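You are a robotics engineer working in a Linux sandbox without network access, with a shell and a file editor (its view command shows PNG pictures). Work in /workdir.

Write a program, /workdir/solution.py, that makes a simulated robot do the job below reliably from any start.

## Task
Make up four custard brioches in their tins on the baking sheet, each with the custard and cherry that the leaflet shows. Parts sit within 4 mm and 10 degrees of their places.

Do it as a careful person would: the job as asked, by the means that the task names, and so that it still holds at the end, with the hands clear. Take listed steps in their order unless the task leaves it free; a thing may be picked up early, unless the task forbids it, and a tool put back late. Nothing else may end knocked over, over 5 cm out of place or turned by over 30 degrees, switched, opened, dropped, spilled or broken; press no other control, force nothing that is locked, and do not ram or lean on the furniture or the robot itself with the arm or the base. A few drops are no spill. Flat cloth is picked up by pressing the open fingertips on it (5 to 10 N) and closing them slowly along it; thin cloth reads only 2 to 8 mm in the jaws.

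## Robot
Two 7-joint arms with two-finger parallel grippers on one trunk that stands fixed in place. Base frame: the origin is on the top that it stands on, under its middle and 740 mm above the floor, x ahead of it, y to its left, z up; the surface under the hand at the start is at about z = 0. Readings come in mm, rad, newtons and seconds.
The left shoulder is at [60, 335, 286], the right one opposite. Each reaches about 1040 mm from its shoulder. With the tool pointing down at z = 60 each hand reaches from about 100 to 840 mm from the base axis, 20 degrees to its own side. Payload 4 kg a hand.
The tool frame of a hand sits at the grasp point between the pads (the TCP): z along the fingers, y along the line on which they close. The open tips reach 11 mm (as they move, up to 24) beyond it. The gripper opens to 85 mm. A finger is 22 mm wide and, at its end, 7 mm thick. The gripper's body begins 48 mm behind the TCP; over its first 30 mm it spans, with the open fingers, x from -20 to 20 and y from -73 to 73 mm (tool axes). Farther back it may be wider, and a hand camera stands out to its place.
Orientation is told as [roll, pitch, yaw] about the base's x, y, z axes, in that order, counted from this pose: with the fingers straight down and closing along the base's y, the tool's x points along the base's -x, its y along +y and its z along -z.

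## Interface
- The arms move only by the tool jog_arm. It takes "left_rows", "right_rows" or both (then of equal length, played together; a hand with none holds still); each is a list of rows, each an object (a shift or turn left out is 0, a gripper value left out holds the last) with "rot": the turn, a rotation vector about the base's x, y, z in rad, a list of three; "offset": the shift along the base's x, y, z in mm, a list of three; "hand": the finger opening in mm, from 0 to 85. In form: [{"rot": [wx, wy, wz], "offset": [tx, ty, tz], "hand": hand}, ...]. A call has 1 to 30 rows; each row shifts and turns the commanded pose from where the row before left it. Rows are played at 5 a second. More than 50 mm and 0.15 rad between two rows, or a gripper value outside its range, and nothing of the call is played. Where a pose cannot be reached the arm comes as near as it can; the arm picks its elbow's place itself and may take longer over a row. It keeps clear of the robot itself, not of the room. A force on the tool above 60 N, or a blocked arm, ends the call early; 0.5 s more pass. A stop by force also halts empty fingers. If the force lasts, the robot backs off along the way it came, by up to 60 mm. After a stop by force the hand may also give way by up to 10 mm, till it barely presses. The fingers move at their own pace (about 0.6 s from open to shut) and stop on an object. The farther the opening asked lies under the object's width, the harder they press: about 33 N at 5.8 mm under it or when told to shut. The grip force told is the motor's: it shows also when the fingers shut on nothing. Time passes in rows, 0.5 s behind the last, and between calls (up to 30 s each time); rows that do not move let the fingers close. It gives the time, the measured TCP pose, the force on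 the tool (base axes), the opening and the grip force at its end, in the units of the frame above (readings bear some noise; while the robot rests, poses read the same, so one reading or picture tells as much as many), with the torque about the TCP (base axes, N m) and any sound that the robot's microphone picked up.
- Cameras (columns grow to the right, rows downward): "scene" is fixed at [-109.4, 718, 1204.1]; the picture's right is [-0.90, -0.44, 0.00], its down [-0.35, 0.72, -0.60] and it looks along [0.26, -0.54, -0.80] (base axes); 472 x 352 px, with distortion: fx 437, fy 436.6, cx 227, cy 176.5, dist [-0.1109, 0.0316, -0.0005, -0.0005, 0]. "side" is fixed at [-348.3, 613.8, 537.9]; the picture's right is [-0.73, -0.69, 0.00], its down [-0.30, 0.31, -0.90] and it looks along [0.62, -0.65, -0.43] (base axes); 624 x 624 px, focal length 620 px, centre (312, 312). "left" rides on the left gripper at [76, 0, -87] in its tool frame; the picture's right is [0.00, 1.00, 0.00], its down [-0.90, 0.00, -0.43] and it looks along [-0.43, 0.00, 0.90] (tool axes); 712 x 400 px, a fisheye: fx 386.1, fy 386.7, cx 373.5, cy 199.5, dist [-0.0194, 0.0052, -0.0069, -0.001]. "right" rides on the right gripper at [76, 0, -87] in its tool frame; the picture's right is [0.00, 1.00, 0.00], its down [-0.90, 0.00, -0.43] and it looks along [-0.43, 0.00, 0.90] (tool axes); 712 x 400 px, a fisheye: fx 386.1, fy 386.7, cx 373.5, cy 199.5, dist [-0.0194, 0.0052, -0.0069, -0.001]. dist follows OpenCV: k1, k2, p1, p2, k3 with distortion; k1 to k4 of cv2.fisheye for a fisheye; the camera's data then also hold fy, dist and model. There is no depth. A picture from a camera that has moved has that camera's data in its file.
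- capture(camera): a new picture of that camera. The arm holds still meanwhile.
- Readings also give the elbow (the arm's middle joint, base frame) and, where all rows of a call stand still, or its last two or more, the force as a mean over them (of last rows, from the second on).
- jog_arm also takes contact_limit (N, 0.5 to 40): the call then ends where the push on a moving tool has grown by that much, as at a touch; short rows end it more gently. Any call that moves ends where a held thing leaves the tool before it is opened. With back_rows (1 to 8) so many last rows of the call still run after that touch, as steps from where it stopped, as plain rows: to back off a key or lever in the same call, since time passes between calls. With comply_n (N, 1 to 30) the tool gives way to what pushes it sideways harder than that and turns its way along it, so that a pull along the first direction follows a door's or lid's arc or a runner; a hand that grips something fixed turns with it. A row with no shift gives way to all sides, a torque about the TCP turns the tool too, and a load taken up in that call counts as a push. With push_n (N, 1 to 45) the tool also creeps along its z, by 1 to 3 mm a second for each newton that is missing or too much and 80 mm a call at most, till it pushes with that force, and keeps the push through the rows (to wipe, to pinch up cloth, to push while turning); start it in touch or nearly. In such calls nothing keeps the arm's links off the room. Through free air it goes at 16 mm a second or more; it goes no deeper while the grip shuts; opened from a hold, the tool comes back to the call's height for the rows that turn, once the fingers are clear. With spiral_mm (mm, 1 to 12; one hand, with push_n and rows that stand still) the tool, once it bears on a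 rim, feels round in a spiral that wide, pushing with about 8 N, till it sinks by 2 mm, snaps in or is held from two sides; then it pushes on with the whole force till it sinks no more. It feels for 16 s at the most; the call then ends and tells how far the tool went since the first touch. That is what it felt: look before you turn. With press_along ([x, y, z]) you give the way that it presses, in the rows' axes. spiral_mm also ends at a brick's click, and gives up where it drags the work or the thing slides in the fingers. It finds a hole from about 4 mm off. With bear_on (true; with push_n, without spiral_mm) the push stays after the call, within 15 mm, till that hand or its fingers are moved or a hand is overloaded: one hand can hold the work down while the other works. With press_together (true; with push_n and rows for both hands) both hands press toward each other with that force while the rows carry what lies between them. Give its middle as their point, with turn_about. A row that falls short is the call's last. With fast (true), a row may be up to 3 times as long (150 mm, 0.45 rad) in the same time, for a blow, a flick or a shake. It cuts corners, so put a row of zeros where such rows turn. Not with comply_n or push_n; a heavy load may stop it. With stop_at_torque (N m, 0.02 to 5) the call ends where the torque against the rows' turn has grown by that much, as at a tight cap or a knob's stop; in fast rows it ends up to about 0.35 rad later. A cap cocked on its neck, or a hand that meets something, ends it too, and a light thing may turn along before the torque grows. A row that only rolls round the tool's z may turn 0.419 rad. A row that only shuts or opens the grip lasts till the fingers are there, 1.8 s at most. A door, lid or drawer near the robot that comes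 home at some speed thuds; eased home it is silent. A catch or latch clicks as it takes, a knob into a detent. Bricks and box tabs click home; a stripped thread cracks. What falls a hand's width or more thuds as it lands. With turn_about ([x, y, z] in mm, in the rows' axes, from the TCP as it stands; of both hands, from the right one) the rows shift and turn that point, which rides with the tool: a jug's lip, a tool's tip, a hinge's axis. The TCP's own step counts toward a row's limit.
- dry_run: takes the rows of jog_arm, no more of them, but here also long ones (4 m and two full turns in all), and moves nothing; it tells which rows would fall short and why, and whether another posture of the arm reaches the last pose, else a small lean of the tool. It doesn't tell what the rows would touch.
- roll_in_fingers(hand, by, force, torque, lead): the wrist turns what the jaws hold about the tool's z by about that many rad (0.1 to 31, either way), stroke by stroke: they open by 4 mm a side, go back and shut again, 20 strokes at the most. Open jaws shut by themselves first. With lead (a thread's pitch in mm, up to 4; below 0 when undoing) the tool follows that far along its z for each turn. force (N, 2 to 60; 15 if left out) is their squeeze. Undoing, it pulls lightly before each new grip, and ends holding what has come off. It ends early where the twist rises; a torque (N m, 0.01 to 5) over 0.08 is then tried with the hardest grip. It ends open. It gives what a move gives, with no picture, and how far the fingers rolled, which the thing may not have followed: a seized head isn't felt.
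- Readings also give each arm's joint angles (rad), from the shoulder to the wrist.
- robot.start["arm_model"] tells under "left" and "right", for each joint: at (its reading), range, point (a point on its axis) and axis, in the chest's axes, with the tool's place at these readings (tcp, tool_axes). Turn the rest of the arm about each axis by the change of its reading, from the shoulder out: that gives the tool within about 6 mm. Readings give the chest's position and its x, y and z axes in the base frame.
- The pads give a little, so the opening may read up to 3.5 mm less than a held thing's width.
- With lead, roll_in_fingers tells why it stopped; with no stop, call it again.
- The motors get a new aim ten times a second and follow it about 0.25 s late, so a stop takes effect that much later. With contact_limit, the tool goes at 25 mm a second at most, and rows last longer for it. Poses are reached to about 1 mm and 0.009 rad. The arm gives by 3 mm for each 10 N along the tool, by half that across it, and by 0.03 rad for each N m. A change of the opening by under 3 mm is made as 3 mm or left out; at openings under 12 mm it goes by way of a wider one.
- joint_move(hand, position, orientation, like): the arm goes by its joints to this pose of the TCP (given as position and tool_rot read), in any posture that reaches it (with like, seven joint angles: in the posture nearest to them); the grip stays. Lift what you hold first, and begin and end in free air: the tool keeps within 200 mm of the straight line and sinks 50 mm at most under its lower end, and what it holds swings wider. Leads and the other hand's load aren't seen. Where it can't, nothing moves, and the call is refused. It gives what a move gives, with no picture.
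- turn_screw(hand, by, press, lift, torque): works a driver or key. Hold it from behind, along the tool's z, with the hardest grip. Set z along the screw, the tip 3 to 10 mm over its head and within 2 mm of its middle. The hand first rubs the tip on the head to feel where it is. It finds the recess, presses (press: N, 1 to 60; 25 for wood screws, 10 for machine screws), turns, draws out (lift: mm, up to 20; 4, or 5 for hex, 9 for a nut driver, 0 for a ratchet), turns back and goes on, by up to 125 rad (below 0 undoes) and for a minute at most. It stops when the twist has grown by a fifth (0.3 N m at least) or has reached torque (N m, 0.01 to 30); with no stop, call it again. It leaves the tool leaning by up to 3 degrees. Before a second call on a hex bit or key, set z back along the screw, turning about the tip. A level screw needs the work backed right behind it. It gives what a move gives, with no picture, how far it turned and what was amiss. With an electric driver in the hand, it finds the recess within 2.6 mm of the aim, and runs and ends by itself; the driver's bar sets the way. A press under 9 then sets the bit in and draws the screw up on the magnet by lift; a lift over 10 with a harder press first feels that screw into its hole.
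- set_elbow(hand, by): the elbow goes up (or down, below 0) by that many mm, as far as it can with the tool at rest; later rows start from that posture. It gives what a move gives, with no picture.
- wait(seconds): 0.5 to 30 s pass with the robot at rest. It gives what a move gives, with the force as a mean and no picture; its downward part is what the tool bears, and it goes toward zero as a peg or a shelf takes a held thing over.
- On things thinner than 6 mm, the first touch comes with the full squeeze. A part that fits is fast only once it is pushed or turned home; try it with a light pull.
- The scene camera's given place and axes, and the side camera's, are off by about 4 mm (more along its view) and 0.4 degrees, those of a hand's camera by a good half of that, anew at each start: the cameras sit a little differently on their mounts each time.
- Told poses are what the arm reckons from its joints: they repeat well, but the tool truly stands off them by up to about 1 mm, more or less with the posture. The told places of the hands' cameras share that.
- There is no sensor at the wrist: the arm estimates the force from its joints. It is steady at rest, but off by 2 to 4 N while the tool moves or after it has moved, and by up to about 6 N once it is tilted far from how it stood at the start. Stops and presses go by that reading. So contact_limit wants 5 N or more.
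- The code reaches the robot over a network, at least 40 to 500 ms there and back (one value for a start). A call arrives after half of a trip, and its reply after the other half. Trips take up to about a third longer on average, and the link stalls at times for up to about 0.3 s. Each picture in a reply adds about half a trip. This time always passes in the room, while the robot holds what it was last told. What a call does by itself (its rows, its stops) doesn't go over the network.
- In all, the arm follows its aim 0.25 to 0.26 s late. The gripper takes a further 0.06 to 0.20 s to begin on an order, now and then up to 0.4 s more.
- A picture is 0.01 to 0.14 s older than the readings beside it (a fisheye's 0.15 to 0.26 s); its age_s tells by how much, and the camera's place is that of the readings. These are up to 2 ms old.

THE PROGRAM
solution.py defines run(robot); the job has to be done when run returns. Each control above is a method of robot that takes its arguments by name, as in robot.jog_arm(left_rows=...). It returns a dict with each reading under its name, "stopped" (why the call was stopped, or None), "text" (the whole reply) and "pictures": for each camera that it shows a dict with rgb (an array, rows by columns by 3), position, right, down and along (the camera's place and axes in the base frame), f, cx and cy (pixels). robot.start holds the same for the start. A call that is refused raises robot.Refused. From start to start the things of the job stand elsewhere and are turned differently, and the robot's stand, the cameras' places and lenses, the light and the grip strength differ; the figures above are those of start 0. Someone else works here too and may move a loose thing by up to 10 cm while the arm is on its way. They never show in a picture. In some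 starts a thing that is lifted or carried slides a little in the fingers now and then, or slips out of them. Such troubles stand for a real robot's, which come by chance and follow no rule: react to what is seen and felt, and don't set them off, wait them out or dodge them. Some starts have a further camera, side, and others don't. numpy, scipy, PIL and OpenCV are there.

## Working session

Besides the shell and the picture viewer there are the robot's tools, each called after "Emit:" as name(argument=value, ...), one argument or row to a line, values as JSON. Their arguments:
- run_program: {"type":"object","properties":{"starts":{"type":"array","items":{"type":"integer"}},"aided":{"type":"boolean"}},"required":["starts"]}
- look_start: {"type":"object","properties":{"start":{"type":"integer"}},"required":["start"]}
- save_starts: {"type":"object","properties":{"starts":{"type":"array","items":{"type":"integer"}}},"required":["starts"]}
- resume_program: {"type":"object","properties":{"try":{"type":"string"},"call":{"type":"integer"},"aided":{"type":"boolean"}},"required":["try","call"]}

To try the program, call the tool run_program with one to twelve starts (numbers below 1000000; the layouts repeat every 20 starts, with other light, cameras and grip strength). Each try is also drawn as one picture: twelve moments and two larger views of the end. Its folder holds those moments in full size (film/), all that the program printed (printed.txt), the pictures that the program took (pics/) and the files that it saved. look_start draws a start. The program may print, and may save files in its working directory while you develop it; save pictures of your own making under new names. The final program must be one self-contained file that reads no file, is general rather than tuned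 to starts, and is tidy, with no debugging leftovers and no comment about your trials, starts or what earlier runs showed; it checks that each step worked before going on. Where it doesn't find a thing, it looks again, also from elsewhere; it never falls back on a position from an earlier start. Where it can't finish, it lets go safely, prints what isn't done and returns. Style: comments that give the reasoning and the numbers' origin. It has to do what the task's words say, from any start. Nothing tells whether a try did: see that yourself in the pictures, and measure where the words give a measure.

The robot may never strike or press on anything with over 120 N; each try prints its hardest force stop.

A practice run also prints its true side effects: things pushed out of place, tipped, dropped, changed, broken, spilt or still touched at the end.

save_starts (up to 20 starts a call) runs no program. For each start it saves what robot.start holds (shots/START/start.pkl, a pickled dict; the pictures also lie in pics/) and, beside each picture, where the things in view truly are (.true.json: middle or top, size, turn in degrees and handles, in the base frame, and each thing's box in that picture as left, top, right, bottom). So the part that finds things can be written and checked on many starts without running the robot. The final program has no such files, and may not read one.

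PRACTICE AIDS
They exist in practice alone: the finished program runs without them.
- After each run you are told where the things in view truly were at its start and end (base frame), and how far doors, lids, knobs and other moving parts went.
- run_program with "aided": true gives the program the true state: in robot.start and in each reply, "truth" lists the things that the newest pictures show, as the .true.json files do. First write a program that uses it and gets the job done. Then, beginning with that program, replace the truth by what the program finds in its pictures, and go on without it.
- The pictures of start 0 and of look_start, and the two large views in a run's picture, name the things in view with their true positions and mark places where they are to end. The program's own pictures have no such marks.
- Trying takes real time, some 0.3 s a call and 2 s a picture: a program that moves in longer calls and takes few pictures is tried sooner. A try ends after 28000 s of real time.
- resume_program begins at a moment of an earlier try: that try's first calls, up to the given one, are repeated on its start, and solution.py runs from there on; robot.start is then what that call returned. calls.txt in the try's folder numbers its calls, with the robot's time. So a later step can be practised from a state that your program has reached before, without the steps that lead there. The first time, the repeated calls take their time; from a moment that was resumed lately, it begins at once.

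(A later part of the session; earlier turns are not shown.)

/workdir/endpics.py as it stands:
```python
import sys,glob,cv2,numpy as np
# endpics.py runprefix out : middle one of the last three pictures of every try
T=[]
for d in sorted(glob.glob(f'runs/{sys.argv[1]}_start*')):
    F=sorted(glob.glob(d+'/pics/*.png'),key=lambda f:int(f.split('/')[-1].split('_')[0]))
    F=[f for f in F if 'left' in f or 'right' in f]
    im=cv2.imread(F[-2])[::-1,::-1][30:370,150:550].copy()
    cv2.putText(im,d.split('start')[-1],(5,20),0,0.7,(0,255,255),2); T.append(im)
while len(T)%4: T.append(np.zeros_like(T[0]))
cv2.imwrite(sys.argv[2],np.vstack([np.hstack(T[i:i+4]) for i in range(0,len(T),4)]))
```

Emit:
run_program(
  starts=[720,721,722,723,724,725,726,727,728,729],
)

```text
start 720: the program ran to its end; ended at 720 s after 597 calls; force stops 0; side effects: none; picture: runs/027_start720/film.png
truly, at the start (base frame, mm): ringed baking sheet middle [345.0, -100.0, 19.0], turned -90.0 degrees; silver fluted tin middle [165.0, 40.0, 19.0], turned -173.0 degrees; hollowed dough ball middle [185.0, 147.0, 32.0], turned 7.0 degrees; set vanilla custard middle [465.0, -245.0, 23.0], turned -80.0 degrees; red candied cherry middle [300.0, -280.0, 21.0], turned -90.0 degrees; silver fluted tin middle [270.0, 357.0, 25.0], turned -177.0 degrees; hollowed dough ball middle [476.0, 275.0, 32.0], turned -15.0 degrees; set vanilla custard middle [470.0, -344.0, 23.0], turned -46.0 degrees; red candied cherry middle [240.0, -345.0, 21.0], turned -90.0 degrees; black fluted tin middle [385.0, 245.0, 25.0], turned 153.0 degrees; hollowed dough ball middle [461.0, -552.0, 32.0], turned 157.0 degrees; set chocolate custard middle [348.0, -417.0, 23.0], turned -135.0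 degrees; green candied cherry middle [240.0, -280.0, 21.0], turned -90.0 degrees; black fluted tin middle [505.0, 180.0, 25.0], turned -53.0 degrees; hollowed dough ball middle [276.0, -401.0, 32.0], turned -122.0 degrees; set chocolate custard middle [368.0, -354.0, 23.0], turned 28.0 degrees
truly, at the end (base frame, mm): ringed baking sheet middle [345.0, -100.0, 19.0], turned -90.0 degrees; silver fluted tin middle [394.0, -150.0, 29.0], turned -171.0 degrees; hollowed dough ball middle [296.0, -49.0, 39.0], turned 8.0 degrees; set vanilla custard middle [296.0, -50.0, 58.0], turned -65.0 degrees; red candied cherry middle [296.0, -50.0, 72.0], turned -91.0 degrees; silver fluted tin middle [296.0, -48.0, 29.0], turned -177.0 degrees; hollowed dough ball middle [395.0, -49.0, 39.0], turned -15.0 degrees; set vanilla custard middle [395.0, -149.0, 58.0], turned -46.0 degrees; red candied cherry middle [395.0, -150.0, 72.0], turned -91.0 degrees; black fluted tin middle [295.0, -150.0, 29.0], turned 154.0 degrees; hollowed dough ball middle [296.0, -150.0, 39.0], turned 158.0 degrees; set chocolate custard middle [295.0, -150.0, 58.0], turned -135.0 degrees; green candied cherry middle [395.0, -50.0, 72.0], turned -87.0 degrees; black fluted tin middle [394.0, -50.0, 29.0], turned -52.0 degrees; hollowed dough ball middle [396.0, -149.0, 39.0], turned -122.0 degrees; set chocolate custard middle [395.0, -50.0, 58.0], turned 27.0 degrees
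Taking stock: the vanilla custard isn't where it was.
All four brioches are made up.

start 721: the program ran to its end; ended at 933 s after 694 calls; force stops 0; side effects: none; picture: runs/027_start721/film.png
truly, at the start (base frame, mm): ringed baking sheet middle [331.0, -94.0, 19.0], turned -91.0 degrees; silver fluted tin middle [176.0, 214.0, 25.0], turned 11.0 degrees; hollowed dough ball middle [474.0, 155.0, 32.0], turned 97.0 degrees; set vanilla custard middle [488.0, -65.0, 23.0], turned -7.0 degrees; red candied cherry middle [283.0, -273.0, 21.0], turned -91.0 degrees; silver fluted tin middle [419.0, 353.0, 25.0], turned -58.0 degrees; hollowed dough ball middle [317.0, 307.0, 32.0], turned -109.0 degrees; set vanilla custard middle [235.0, -408.0, 23.0], turned -110.0 degrees; red candied cherry middle [222.0, -337.0, 21.0], turned -91.0 degrees; black fluted tin middle [201.0, 327.0, 25.0], turned -89.0 degrees; hollowed dough ball middle [484.0, -435.0, 32.0], turned 56.0 degrees; set chocolate custard middle [361.0, -341.0, 23.0], turned -114.0 degrees; green candied cherry middle [223.0, -272.0, 21.0], turned -91.0 degrees; black fluted tin middle [522.0, 236.0, 20.0], turned -38.0 degrees; hollowed dough ball middle [312.0, -472.0, 32.0], turned 37.0 degrees; set chocolate custard middle [287.0, -584.0, 13.0], turned -175.0 degrees
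truly, at the end (base frame, mm): ringed baking sheet middle [331.0, -94.0, 19.0], turned -91.0 degrees; silver fluted tin middle [282.0, -44.0, 29.0], turned 13.0 degrees; hollowed dough ball middle [282.0, -43.0, 39.0], turned 98.0 degrees; set vanilla custard middle [283.0, -43.0, 58.0], turned -7.0 degrees; red candied cherry middle [282.0, -43.0, 72.0], turned -74.0 degrees; silver fluted tin middle [381.0, -143.0, 29.0], turned -57.0 degrees; hollowed dough ball middle [382.0, -44.0, 39.0], turned -108.0 degrees; set vanilla custard middle [380.0, -144.0, 58.0], turned -109.0 degrees; red candied cherry middle [380.0, -144.0, 72.0], turned -94.0 degrees; black fluted tin middle [382.0, -46.0, 29.0], turned -135.0 degrees; hollowed dough ball middle [380.0, -144.0, 39.0], turned 56.0 degrees; set chocolate custard middle [382.0, -44.0, 58.0], turned -113.0 degrees; green candied cherry middle [382.0, -44.0, 72.0], turned -90.0 degrees; black fluted tin middle [281.0, -142.0, 29.0], turned 45.0 degrees; hollowed dough ball middle [281.0, -143.0, 39.0], turned 39.0 degrees; set chocolate custard middle [280.0, -143.0, 58.0], turned 165.0 degrees
Taking stock: the red cherry isn't where it was.
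All four brioches are made up.

start 722: the program ran to its end; ended at 737 s after 642 calls; force stops 0; side effects: none; picture: runs/027_start722/film.png
truly, at the start (base frame, mm): ringed baking sheet middle [345.0, -100.0, 19.0], turned -90.0 degrees; silver fluted tin middle [249.0, 268.0, 25.0], turned -27.0 degrees; hollowed dough ball middle [366.0, 386.0, 22.0], turned 118.0 degrees; set vanilla custard middle [490.0, -73.0, 23.0], turned -18.0 degrees; red candied cherry middle [300.0, -280.0, 21.0], turned -90.0 degrees; silver fluted tin middle [167.0, -39.0, 19.0], turned 109.0 degrees; hollowed dough ball middle [498.0, 194.0, 32.0], turned -6.0 degrees; set vanilla custard middle [509.0, -375.0, 23.0], turned 72.0 degrees; red candied cherry middle [240.0, -345.0, 21.0], turned -90.0 degrees; black fluted tin middle [237.0, 85.0, 25.0], turned -62.0 degrees; hollowed dough ball middle [303.0, -547.0, 32.0], turned -107.0 degrees; set chocolate custard middle [372.0, -331.0, 23.0], turned -131.0 degrees; green candied cherry middle [240.0, -280.0, 21.0], turned -90.0 degrees; black fluted tin middle [397.0, 275.0, 25.0], turned 139.0 degrees; hollowed dough ball middle [220.0, -494.0, 32.0], turned -79.0 degrees; set chocolate custard middle [183.0, -305.0, 23.0], turned 46.0 degrees
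truly, at the end (base frame, mm): ringed baking sheet middle [345.0, -100.0, 19.0], turned -90.0 degrees; silver fluted tin middle [294.0, -50.0, 29.0], turned -27.0 degrees; hollowed dough ball middle [295.0, -151.0, 39.0], turned 105.0 degrees; set vanilla custard middle [296.0, -51.0, 58.0], turned -18.0 degrees; red candied cherry middle [295.0, -51.0, 73.0], turned -90.0 degrees; silver fluted tin middle [396.0, -151.0, 29.0], turned 110.0 degrees; hollowed dough ball middle [296.0, -50.0, 39.0], turned -5.0 degrees; set vanilla custard middle [395.0, -150.0, 58.0], turned 73.0 degrees; red candied cherry middle [395.0, -150.0, 73.0], turned -88.0 degrees; black fluted tin middle [395.0, -50.0, 29.0], turned -63.0 degrees; hollowed dough ball middle [395.0, -50.0, 39.0], turned -104.0 degrees; set chocolate custard middle [394.0, -50.0, 58.0], turned -132.0 degrees; green candied cherry middle [394.0, -50.0, 72.0], turned -90.0 degrees; black fluted tin middle [294.0, -150.0, 29.0], turned 137.0 degrees; hollowed dough ball middle [395.0, -151.0, 39.0], turned -64.0 degrees; set chocolate custard middle [295.0, -150.0, 58.0], turned 2.0 degrees
All four brioches are made up.

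start 723: the program ran to its end; ended at 700 s after 601 calls; force stops 0; side effects: none; picture: runs/027_start723/film.png
truly, at the start (base frame, mm): ringed baking sheet middle [345.0, 100.0, 19.0], turned -90.0 degrees; silver fluted tin middle [167.0, 114.0, 19.0], turned -17.0 degrees; hollowed dough ball middle [324.0, 424.0, 32.0], turned 101.0 degrees; set vanilla custard middle [493.0, 51.0, 23.0], turned -129.0 degrees; red candied cherry middle [300.0, -80.0, 21.0], turned -90.0 degrees; silver fluted tin middle [297.0, 540.0, 25.0], turned 170.0 degrees; hollowed dough ball middle [207.0, 261.0, 32.0], turned 137.0 degrees; set vanilla custard middle [367.0, -193.0, 23.0], turned 2.0 degrees; red candied cherry middle [240.0, -145.0, 21.0], turned -90.0 degrees; black fluted tin middle [324.0, 257.0, 25.0], turned 96.0 degrees; hollowed dough ball middle [452.0, -310.0, 32.0], turned 25.0 degrees; set chocolate custard middle [249.0, -220.0, 23.0], turned 114.0 degrees; green candied cherry middle [240.0, -80.0, 21.0], turned -90.0 degrees; black fluted tin middle [460.0, 407.0, 25.0], turned -52.0 degrees; hollowed dough ball middle [465.0, -147.0, 32.0], turned -8.0 degrees; set chocolate custard middle [454.0, -211.0, 23.0], turned 105.0 degrees
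truly, at the end (base frame, mm): ringed baking sheet middle [345.0, 100.0, 19.0], turned -90.0 degrees; silver fluted tin middle [395.0, 50.0, 29.0], turned -14.0 degrees; hollowed dough ball middle [397.0, 150.0, 39.0], turned 103.0 degrees; set vanilla custard middle [296.0, 150.0, 58.0], turned -129.0 degrees; red candied cherry middle [296.0, 150.0, 72.0], turned -90.0 degrees; silver fluted tin middle [295.0, 150.0, 29.0], turned 169.0 degrees; hollowed dough ball middle [296.0, 150.0, 39.0], turned 135.0 degrees; set vanilla custard middle [395.0, 49.0, 58.0], turned 2.0 degrees; red candied cherry middle [395.0, 49.0, 72.0], turned -91.0 degrees; black fluted tin middle [396.0, 150.0, 29.0], turned 96.0 degrees; hollowed dough ball middle [296.0, 50.0, 39.0], turned 24.0 degrees; set chocolate custard middle [296.0, 50.0, 58.0], turned 113.0 degrees; green candied cherry middle [395.0, 150.0, 72.0], turned -91.0 degrees; black fluted tin middle [295.0, 50.0, 29.0], turned -51.0 degrees; hollowed dough ball middle [396.0, 49.0, 39.0], turned -10.0 degrees; set chocolate custard middle [395.0, 150.0, 58.0], turned 105.0 degrees
All four brioches are made up.

start 724: the program ran to its end; ended at 808 s after 623 calls; force stops 0; side effects: none; picture: runs/027_start724/film.png
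truly, at the start (base frame, mm): ringed baking sheet middle [314.0, -69.0, 19.0], turned -89.0 degrees; silver fluted tin middle [338.0, 177.0, 25.0], turned -165.0 degrees; hollowed dough ball middle [199.0, 308.0, 32.0], turned 55.0 degrees; set vanilla custard middle [465.0, -53.0, 23.0], turned -153.0 degrees; red candied cherry middle [273.0, -250.0, 21.0], turned -89.0 degrees; silver fluted tin middle [484.0, 199.0, 20.0], turned 85.0 degrees; hollowed dough ball middle [275.0, 365.0, 32.0], turned -74.0 degrees; set vanilla custard middle [245.0, -368.0, 23.0], turned -24.0 degrees; red candied cherry middle [215.0, -316.0, 21.0], turned -89.0 degrees; black fluted tin middle [185.0, 201.0, 25.0], turned -108.0 degrees; hollowed dough ball middle [379.0, -371.0, 32.0], turned 89.0 degrees; set chocolate custard middle [288.0, -562.0, 13.0], turned -167.0 degrees; green candied cherry middle [213.0, -251.0, 21.0], turned -89.0 degrees; black fluted tin middle [450.0, 355.0, 25.0], turned 65.0 degrees; hollowed dough ball middle [469.0, -464.0, 32.0], turned 39.0 degrees; set chocolate custard middle [170.0, -262.0, 23.0], turned 125.0 degrees
truly, at the end (base frame, mm): ringed baking sheet middle [314.0, -69.0, 19.0], turned -89.0 degrees; silver fluted tin middle [263.0, -20.0, 29.0], turned -165.0 degrees; hollowed dough ball middle [263.0, -20.0, 39.0], turned 42.0 degrees; set vanilla custard middle [263.0, -20.0, 58.0], turned -154.0 degrees; red candied cherry middle [263.0, -19.0, 72.0], turned -87.0 degrees; silver fluted tin middle [365.0, -117.0, 29.0], turned 82.0 degrees; hollowed dough ball middle [362.0, -18.0, 39.0], turned -75.0 degrees; set vanilla custard middle [364.0, -116.0, 58.0], turned -23.0 degrees; red candied cherry middle [364.0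, -117.0, 72.0], turned -70.0 degrees; black fluted tin middle [362.0, -18.0, 29.0], turned -107.0 degrees; hollowed dough ball middle [365.0, -118.0, 39.0], turned 88.0 degrees; set chocolate custard middle [265.0, -119.0, 58.0], turned -101.0 degrees; green candied cherry middle [362.0, -18.0, 72.0], turned -88.0 degrees; black fluted tin middle [265.0, -120.0, 29.0], turned 65.0 degrees; hollowed dough ball middle [266.0, -121.0, 39.0], turned 41.0 degrees; set chocolate custard middle [362.0, -19.0, 58.0], turned 156.0 degrees
All four brioches are made up.

start 725: the program ran to its end; ended at 750 s after 603 calls; force stops 0; side effects: none; picture: runs/027_start725/film.png
truly, at the start (base frame, mm): ringed baking sheet middle [329.0, -25.0, 19.0], turned -90.0 degrees; silver fluted tin middle [187.0, 175.0, 25.0], turned -164.0 degrees; hollowed dough ball middle [295.0, 412.0, 32.0], turned -174.0 degrees; set vanilla custard middle [450.0, -169.0, 23.0], turned -71.0 degrees; red candied cherry middle [285.0, -205.0, 21.0], turned -90.0 degrees; silver fluted tin middle [177.0, -22.0, 25.0], turned -178.0 degrees; hollowed dough ball middle [178.0, 335.0, 32.0], turned 122.0 degrees; set vanilla custard middle [241.0, -498.0, 11.0], turned 176.0 degrees; red candied cherry middle [225.0, -270.0, 21.0], turned -90.0 degrees; black fluted tin middle [228.0, 257.0, 25.0], turned -4.0 degrees; hollowed dough ball middle [403.0, -479.0, 32.0], turned 151.0 degrees; set chocolate custard middle [307.0, -431.0, 23.0], turned 5.0 degrees; green candied cherry middle [225.0, -205.0, 21.0], turned -90.0 degrees; black fluted tin middle [378.0, 317.0, 25.0], turned 71.0 degrees; hollowed dough ball middle [416.0, -338.0, 32.0], turned -150.0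 degrees; set chocolate custard middle [454.0, -410.0, 23.0], turned 99.0 degrees
truly, at the end (base frame, mm): ringed baking sheet middle [390.0, 45.0, 19.0], turned -90.0 degrees; silver fluted tin middle [441.0, -4.0, 29.0], turned -165.0 degrees; hollowed dough ball middle [440.0, 96.0, 39.0], turned -174.0 degrees; set vanilla custard middle [339.0, 94.0, 58.0], turned -71.0 degrees; red candied cherry middle [339.0, 95.0, 72.0], turned -89.0 degrees; silver fluted tin middle [339.0, 95.0, 29.0], turned -178.0 degrees; hollowed dough ball middle [338.0, 96.0, 39.0], turned -135.0 degrees; set vanilla custard middle [439.0, -4.0, 58.0], turned -156.0 degrees; red candied cherry middle [439.0, -4.0, 72.0], turned -90.0 degrees; black fluted tin middle [340.0, -5.0, 29.0], turned -4.0 degrees; hollowed dough ball middle [341.0, -6.0, 39.0], turned 151.0 degrees; set chocolate custard middle [340.0, -6.0, 58.0], turned 6.0 degrees; green candied cherry middle [438.0, 96.0, 72.0], turned -90.0 degrees; black fluted tin middle [440.0, 95.0, 29.0], turned 72.0 degrees; hollowed dough ball middle [440.0, -5.0, 39.0], turned -150.0 degrees; set chocolate custard middle [438.0, 95.0, 58.0], turned 99.0 degrees
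Taking stock: the seat for the silver tin isn't as it was.
All four brioches are made up.

start 726: the program ran to its end; ended at 922 s after 725 calls; force stops 0; side effects: none; picture: runs/027_start726/film.png
truly, at the start (base frame, mm): ringed baking sheet middle [345.0, -200.0, 19.0], turned -90.0 degrees; silver fluted tin middle [224.0, 78.0, 25.0], turned 1.0 degrees; hollowed dough ball middle [420.0, 3.0, 32.0], turned -103.0 degrees; set vanilla custard middle [491.0, -334.0, 23.0], turned 106.0 degrees; red candied cherry middle [300.0, -380.0, 21.0], turned -90.0 degrees; silver fluted tin middle [316.0, 109.0, 25.0], turned -99.0 degrees; hollowed dough ball middle [490.0, 49.0, 32.0], turned -91.0 degrees; set vanilla custard middle [388.0, -519.0, 23.0], turned 164.0 degrees; red candied cherry middle [240.0, -445.0, 21.0], turned -90.0 degrees; black fluted tin middle [402.0, 164.0, 25.0], turned 173.0 degrees; hollowed dough ball middle [297.0, -656.0, 32.0], turned 153.0 degrees; set chocolate custard middle [163.0, -326.0, 13.0], turned -90.0 degrees; green candied cherry middle [240.0, -380.0, 21.0], turned -90.0 degrees; black fluted tin middle [402.0, 281.0, 20.0], turned -9.0 degrees; hollowed dough ball middle [403.0, -659.0, 32.0], turned 81.0 degrees; set chocolate custard middle [502.0, -471.0, 23.0], turned -46.0 degrees
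truly, at the end (base frame, mm): ringed baking sheet middle [345.0, -200.0, 19.0], turned -90.0 degrees; silver fluted tin middle [296.0, -149.0, 29.0], turned 0.0 degrees; hollowed dough ball middle [296.0, -150.0, 39.0], turned -104.0 degrees; set vanilla custard middle [295.0, -150.0, 58.0], turned 107.0 degrees; red candied cherry middle [295.0, -150.0, 72.0], turned -89.0 degrees; silver fluted tin middle [396.0, -249.0, 29.0], turned -100.0 degrees; hollowed dough ball middle [396.0, -249.0, 39.0], turned -91.0 degrees; set vanilla custard middle [396.0, -250.0, 58.0], turned 165.0 degrees; red candied cherry middle [396.0, -250.0, 72.0], turned -91.0 degrees; black fluted tin middle [396.0, -149.0, 29.0], turned 172.0 degrees; hollowed dough ball middle [295.0, -250.0, 39.0], turned 154.0 degrees; set chocolate custard middle [294.0, -251.0, 58.0], turned -56.0 degrees; green candied cherry middle [395.0, -149.0, 72.0], turned -59.0 degrees; black fluted tin middle [295.0, -249.0, 29.0], turned -75.0 degrees; hollowed dough ball middle [396.0, -149.0, 39.0], turned 80.0 degrees; set chocolate custard middle [395.0, -149.0, 58.0], turned -45.0 degrees
All four brioches are made up.

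start 727: the program ran to its end; ended at 718 s after 591 calls; force stops 0; side effects: none; picture: runs/027_start727/film.png
truly, at the start (base frame, mm): ringed baking sheet middle [345.0, -200.0, 19.0], turned -90.0 degrees; silver fluted tin middle [234.0, 258.0, 25.0], turned 163.0 degrees; hollowed dough ball middle [243.0, -32.0, 32.0], turned -74.0 degrees; set vanilla custard middle [485.0, -400.0, 23.0], turned 177.0 degrees; red candied cherry middle [300.0, -380.0, 21.0], turned -90.0 degrees; silver fluted tin middle [470.0, 225.0, 25.0], turned -27.0 degrees; hollowed dough ball middle [509.0, 136.0, 32.0], turned 180.0 degrees; set vanilla custard middle [467.0, -611.0, 23.0], turned -169.0 degrees; red candied cherry middle [240.0, -445.0, 21.0], turned -90.0 degrees; black fluted tin middle [455.0, 42.0, 25.0], turned 93.0 degrees; hollowed dough ball middle [306.0, -536.0, 32.0], turned -19.0 degrees; set chocolate custard middle [343.0, -651.0, 23.0], turned -105.0 degrees; green candied cherry middle [240.0, -380.0, 21.0], turned -90.0 degrees; black fluted tin middle [168.0, -164.0, 19.0], turned -18.0 degrees; hollowed dough ball middle [363.0, -462.0, 32.0], turned 172.0 degrees; set chocolate custard middle [165.0, -431.0, 11.0], turned -12.0 degrees
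truly, at the end (base frame, mm): ringed baking sheet middle [345.0, -200.0, 19.0], turned -90.0 degrees; silver fluted tin middle [294.0, -149.0, 29.0], turned 164.0 degrees; hollowed dough ball middle [295.0, -150.0, 39.0], turned -75.0 degrees; set vanilla custard middle [295.0, -149.0, 58.0], turned 176.0 degrees; red candied cherry middle [295.0, -149.0, 72.0], turned -89.0 degrees; silver fluted tin middle [395.0, -249.0, 29.0], turned -104.0 degrees; hollowed dough ball middle [394.0, -149.0, 39.0], turned 180.0 degrees; set vanilla custard middle [395.0, -249.0, 58.0], turned -170.0 degrees; red candied cherry middle [395.0, -250.0, 72.0], turned -90.0 degrees; black fluted tin middle [395.0, -149.0, 29.0], turned 93.0 degrees; hollowed dough ball middle [295.0, -250.0, 39.0], turned -17.0 degrees; set chocolate custard middle [295.0, -249.0, 58.0], turned -75.0 degrees; green candied cherry middle [395.0, -150.0, 72.0], turned -89.0 degrees; black fluted tin middle [295.0, -250.0, 29.0], turned -15.0 degrees; hollowed dough ball middle [396.0, -250.0, 39.0], turned 171.0 degrees; set chocolate custard middle [395.0, -150.0, 58.0], turned -13.0 degrees
All four brioches are made up.

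start 728: the program ran to its end; ended at 771 s after 684 calls; force stops 0; side effects: none; picture: runs/027_start728/film.png
truly, at the start (base frame, mm): ringed baking sheet middle [338.0, -151.0, 19.0], turned -90.0 degrees; silver fluted tin middle [230.0, 60.0, 25.0], turned -99.0 degrees; hollowed dough ball middle [485.0, 161.0, 32.0], turned 139.0 degrees; set vanilla custard middle [455.0, -368.0, 23.0], turned 25.0 degrees; red candied cherry middle [293.0, -331.0, 21.0], turned -90.0 degrees; silver fluted tin middle [354.0, 152.0, 25.0], turned 124.0 degrees; hollowed dough ball middle [224.0, 234.0, 32.0], turned 18.0 degrees; set vanilla custard middle [489.0, -415.0, 23.0], turned -111.0 degrees; red candied cherry middle [233.0, -396.0, 21.0], turned -90.0 degrees; black fluted tin middle [154.0, -19.0, 21.0], turned -37.0 degrees; hollowed dough ball middle [339.0, -636.0, 22.0], turned -176.0 degrees; set chocolate custard middle [438.0, -550.0, 23.0], turned 35.0 degrees; green candied cherry middle [233.0, -331.0, 21.0], turned -90.0 degrees; black fluted tin middle [453.0, 265.0, 25.0], turned -72.0 degrees; hollowed dough ball middle [243.0, -487.0, 32.0], turned 123.0 degrees; set chocolate custard middle [374.0, -424.0, 23.0], turned 14.0 degrees
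truly, at the end (base frame, mm): ringed baking sheet middle [338.0, -151.0, 19.0], turned -90.0 degrees; silver fluted tin middle [288.0, -100.0, 29.0], turned -101.0 degrees; hollowed dough ball middle [288.0, -101.0, 39.0], turned 137.0 degrees; set vanilla custard middle [287.0, -100.0, 58.0], turned 24.0 degrees; red candied cherry middle [287.0, -100.0, 72.0], turned -90.0 degrees; silver fluted tin middle [387.0, -200.0, 29.0], turned 124.0 degrees; hollowed dough ball middle [388.0, -100.0, 39.0], turned 17.0 degrees; set vanilla custard middle [388.0, -200.0, 58.0], turned -110.0 degrees; red candied cherry middle [388.0, -200.0, 72.0], turned -93.0 degrees; black fluted tin middle [289.0, -200.0, 29.0], turned -14.0 degrees; hollowed dough ball middle [289.0, -201.0, 39.0], turned -105.0 degrees; set chocolate custard middle [288.0, -201.0, 58.0], turned 50.0 degrees; green candied cherry middle [388.0, -100.0, 72.0], turned -90.0 degrees; black fluted tin middle [389.0, -101.0, 29.0], turned -73.0 degrees; hollowed dough ball middle [387.0, -200.0, 39.0], turned 123.0 degrees; set chocolate custard middle [388.0, -100.0, 58.0], turned 15.0 degrees
All four brioches are made up.

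start 729: the program ran to its end; ended at 798 s after 680 calls; force stops 0; side effects: none; picture: runs/027_start729/film.png
truly, at the start (base frame, mm): ringed baking sheet middle [345.0, -50.0, 19.0], turned -90.0 degrees; silver fluted tin middle [189.0, 278.0, 25.0], turned 94.0 degrees; hollowed dough ball middle [323.0, 139.0, 32.0], turned -56.0 degrees; set vanilla custard middle [445.0, -230.0, 23.0], turned -90.0 degrees; red candied cherry middle [300.0, -230.0, 21.0], turned -90.0 degrees; silver fluted tin middle [281.0, 424.0, 19.0], turned -97.0 degrees; hollowed dough ball middle [298.0, 249.0, 32.0], turned 18.0 degrees; set vanilla custard middle [373.0, -469.0, 23.0], turned -33.0 degrees; red candied cherry middle [240.0, -295.0, 21.0], turned -90.0 degrees; black fluted tin middle [287.0, 331.0, 25.0], turned -92.0 degrees; hollowed dough ball middle [220.0, -391.0, 32.0], turned 0.0 degrees; set chocolate custard middle [410.0, -523.0, 11.0], turned -6.0 degrees; green candied cherry middle [240.0, -230.0, 21.0], turned -90.0 degrees; black fluted tin middle [163.0, 102.0, 18.0], turned -166.0 degrees; hollowed dough ball middle [186.0, -216.0, 32.0], turned 108.0 degrees; set chocolate custard middle [428.0, -323.0, 23.0], turned 2.0 degrees
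truly, at the end (base frame, mm): ringed baking sheet middle [345.0, -50.0, 19.0], turned -90.0 degrees; silver fluted tin middle [294.0, 0.0, 29.0], turned 95.0 degrees; hollowed dough ball middle [295.0, 0.0, 39.0], turned -56.0 degrees; set vanilla custard middle [294.0, 0.0, 58.0], turned -91.0 degrees; red candied cherry middle [294.0, 0.0, 72.0], turned -89.0 degrees; silver fluted tin middle [394.0, -100.0, 29.0], turned -143.0 degrees; hollowed dough ball middle [394.0, 0.0, 39.0], turned 15.0 degrees; set vanilla custard middle [395.0, -100.0, 58.0], turned -33.0 degrees; red candied cherry middle [395.0, -100.0, 72.0], turned -92.0 degrees; black fluted tin middle [395.0, -1.0, 29.0], turned -105.0 degrees; hollowed dough ball middle [295.0, -100.0, 39.0], turned 0.0 degrees; set chocolate custard middle [295.0, -101.0, 58.0], turned 11.0 degrees; green candied cherry middle [393.0, 0.0, 72.0], turned -90.0 degrees; black fluted tin middle [295.0, -99.0, 29.0], turned -170.0 degrees; hollowed dough ball middle [395.0, -100.0, 39.0], turned 105.0 degrees; set chocolate custard middle [393.0, -1.0, 58.0], turned 2.0 degrees
Taking stock: the part has slipped out of the fingers.
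All four brioches are made up.
```

```bash
cd /workdir && python3 endpics.py 027 /tmp/end027.png
```

```text
(no output)
```

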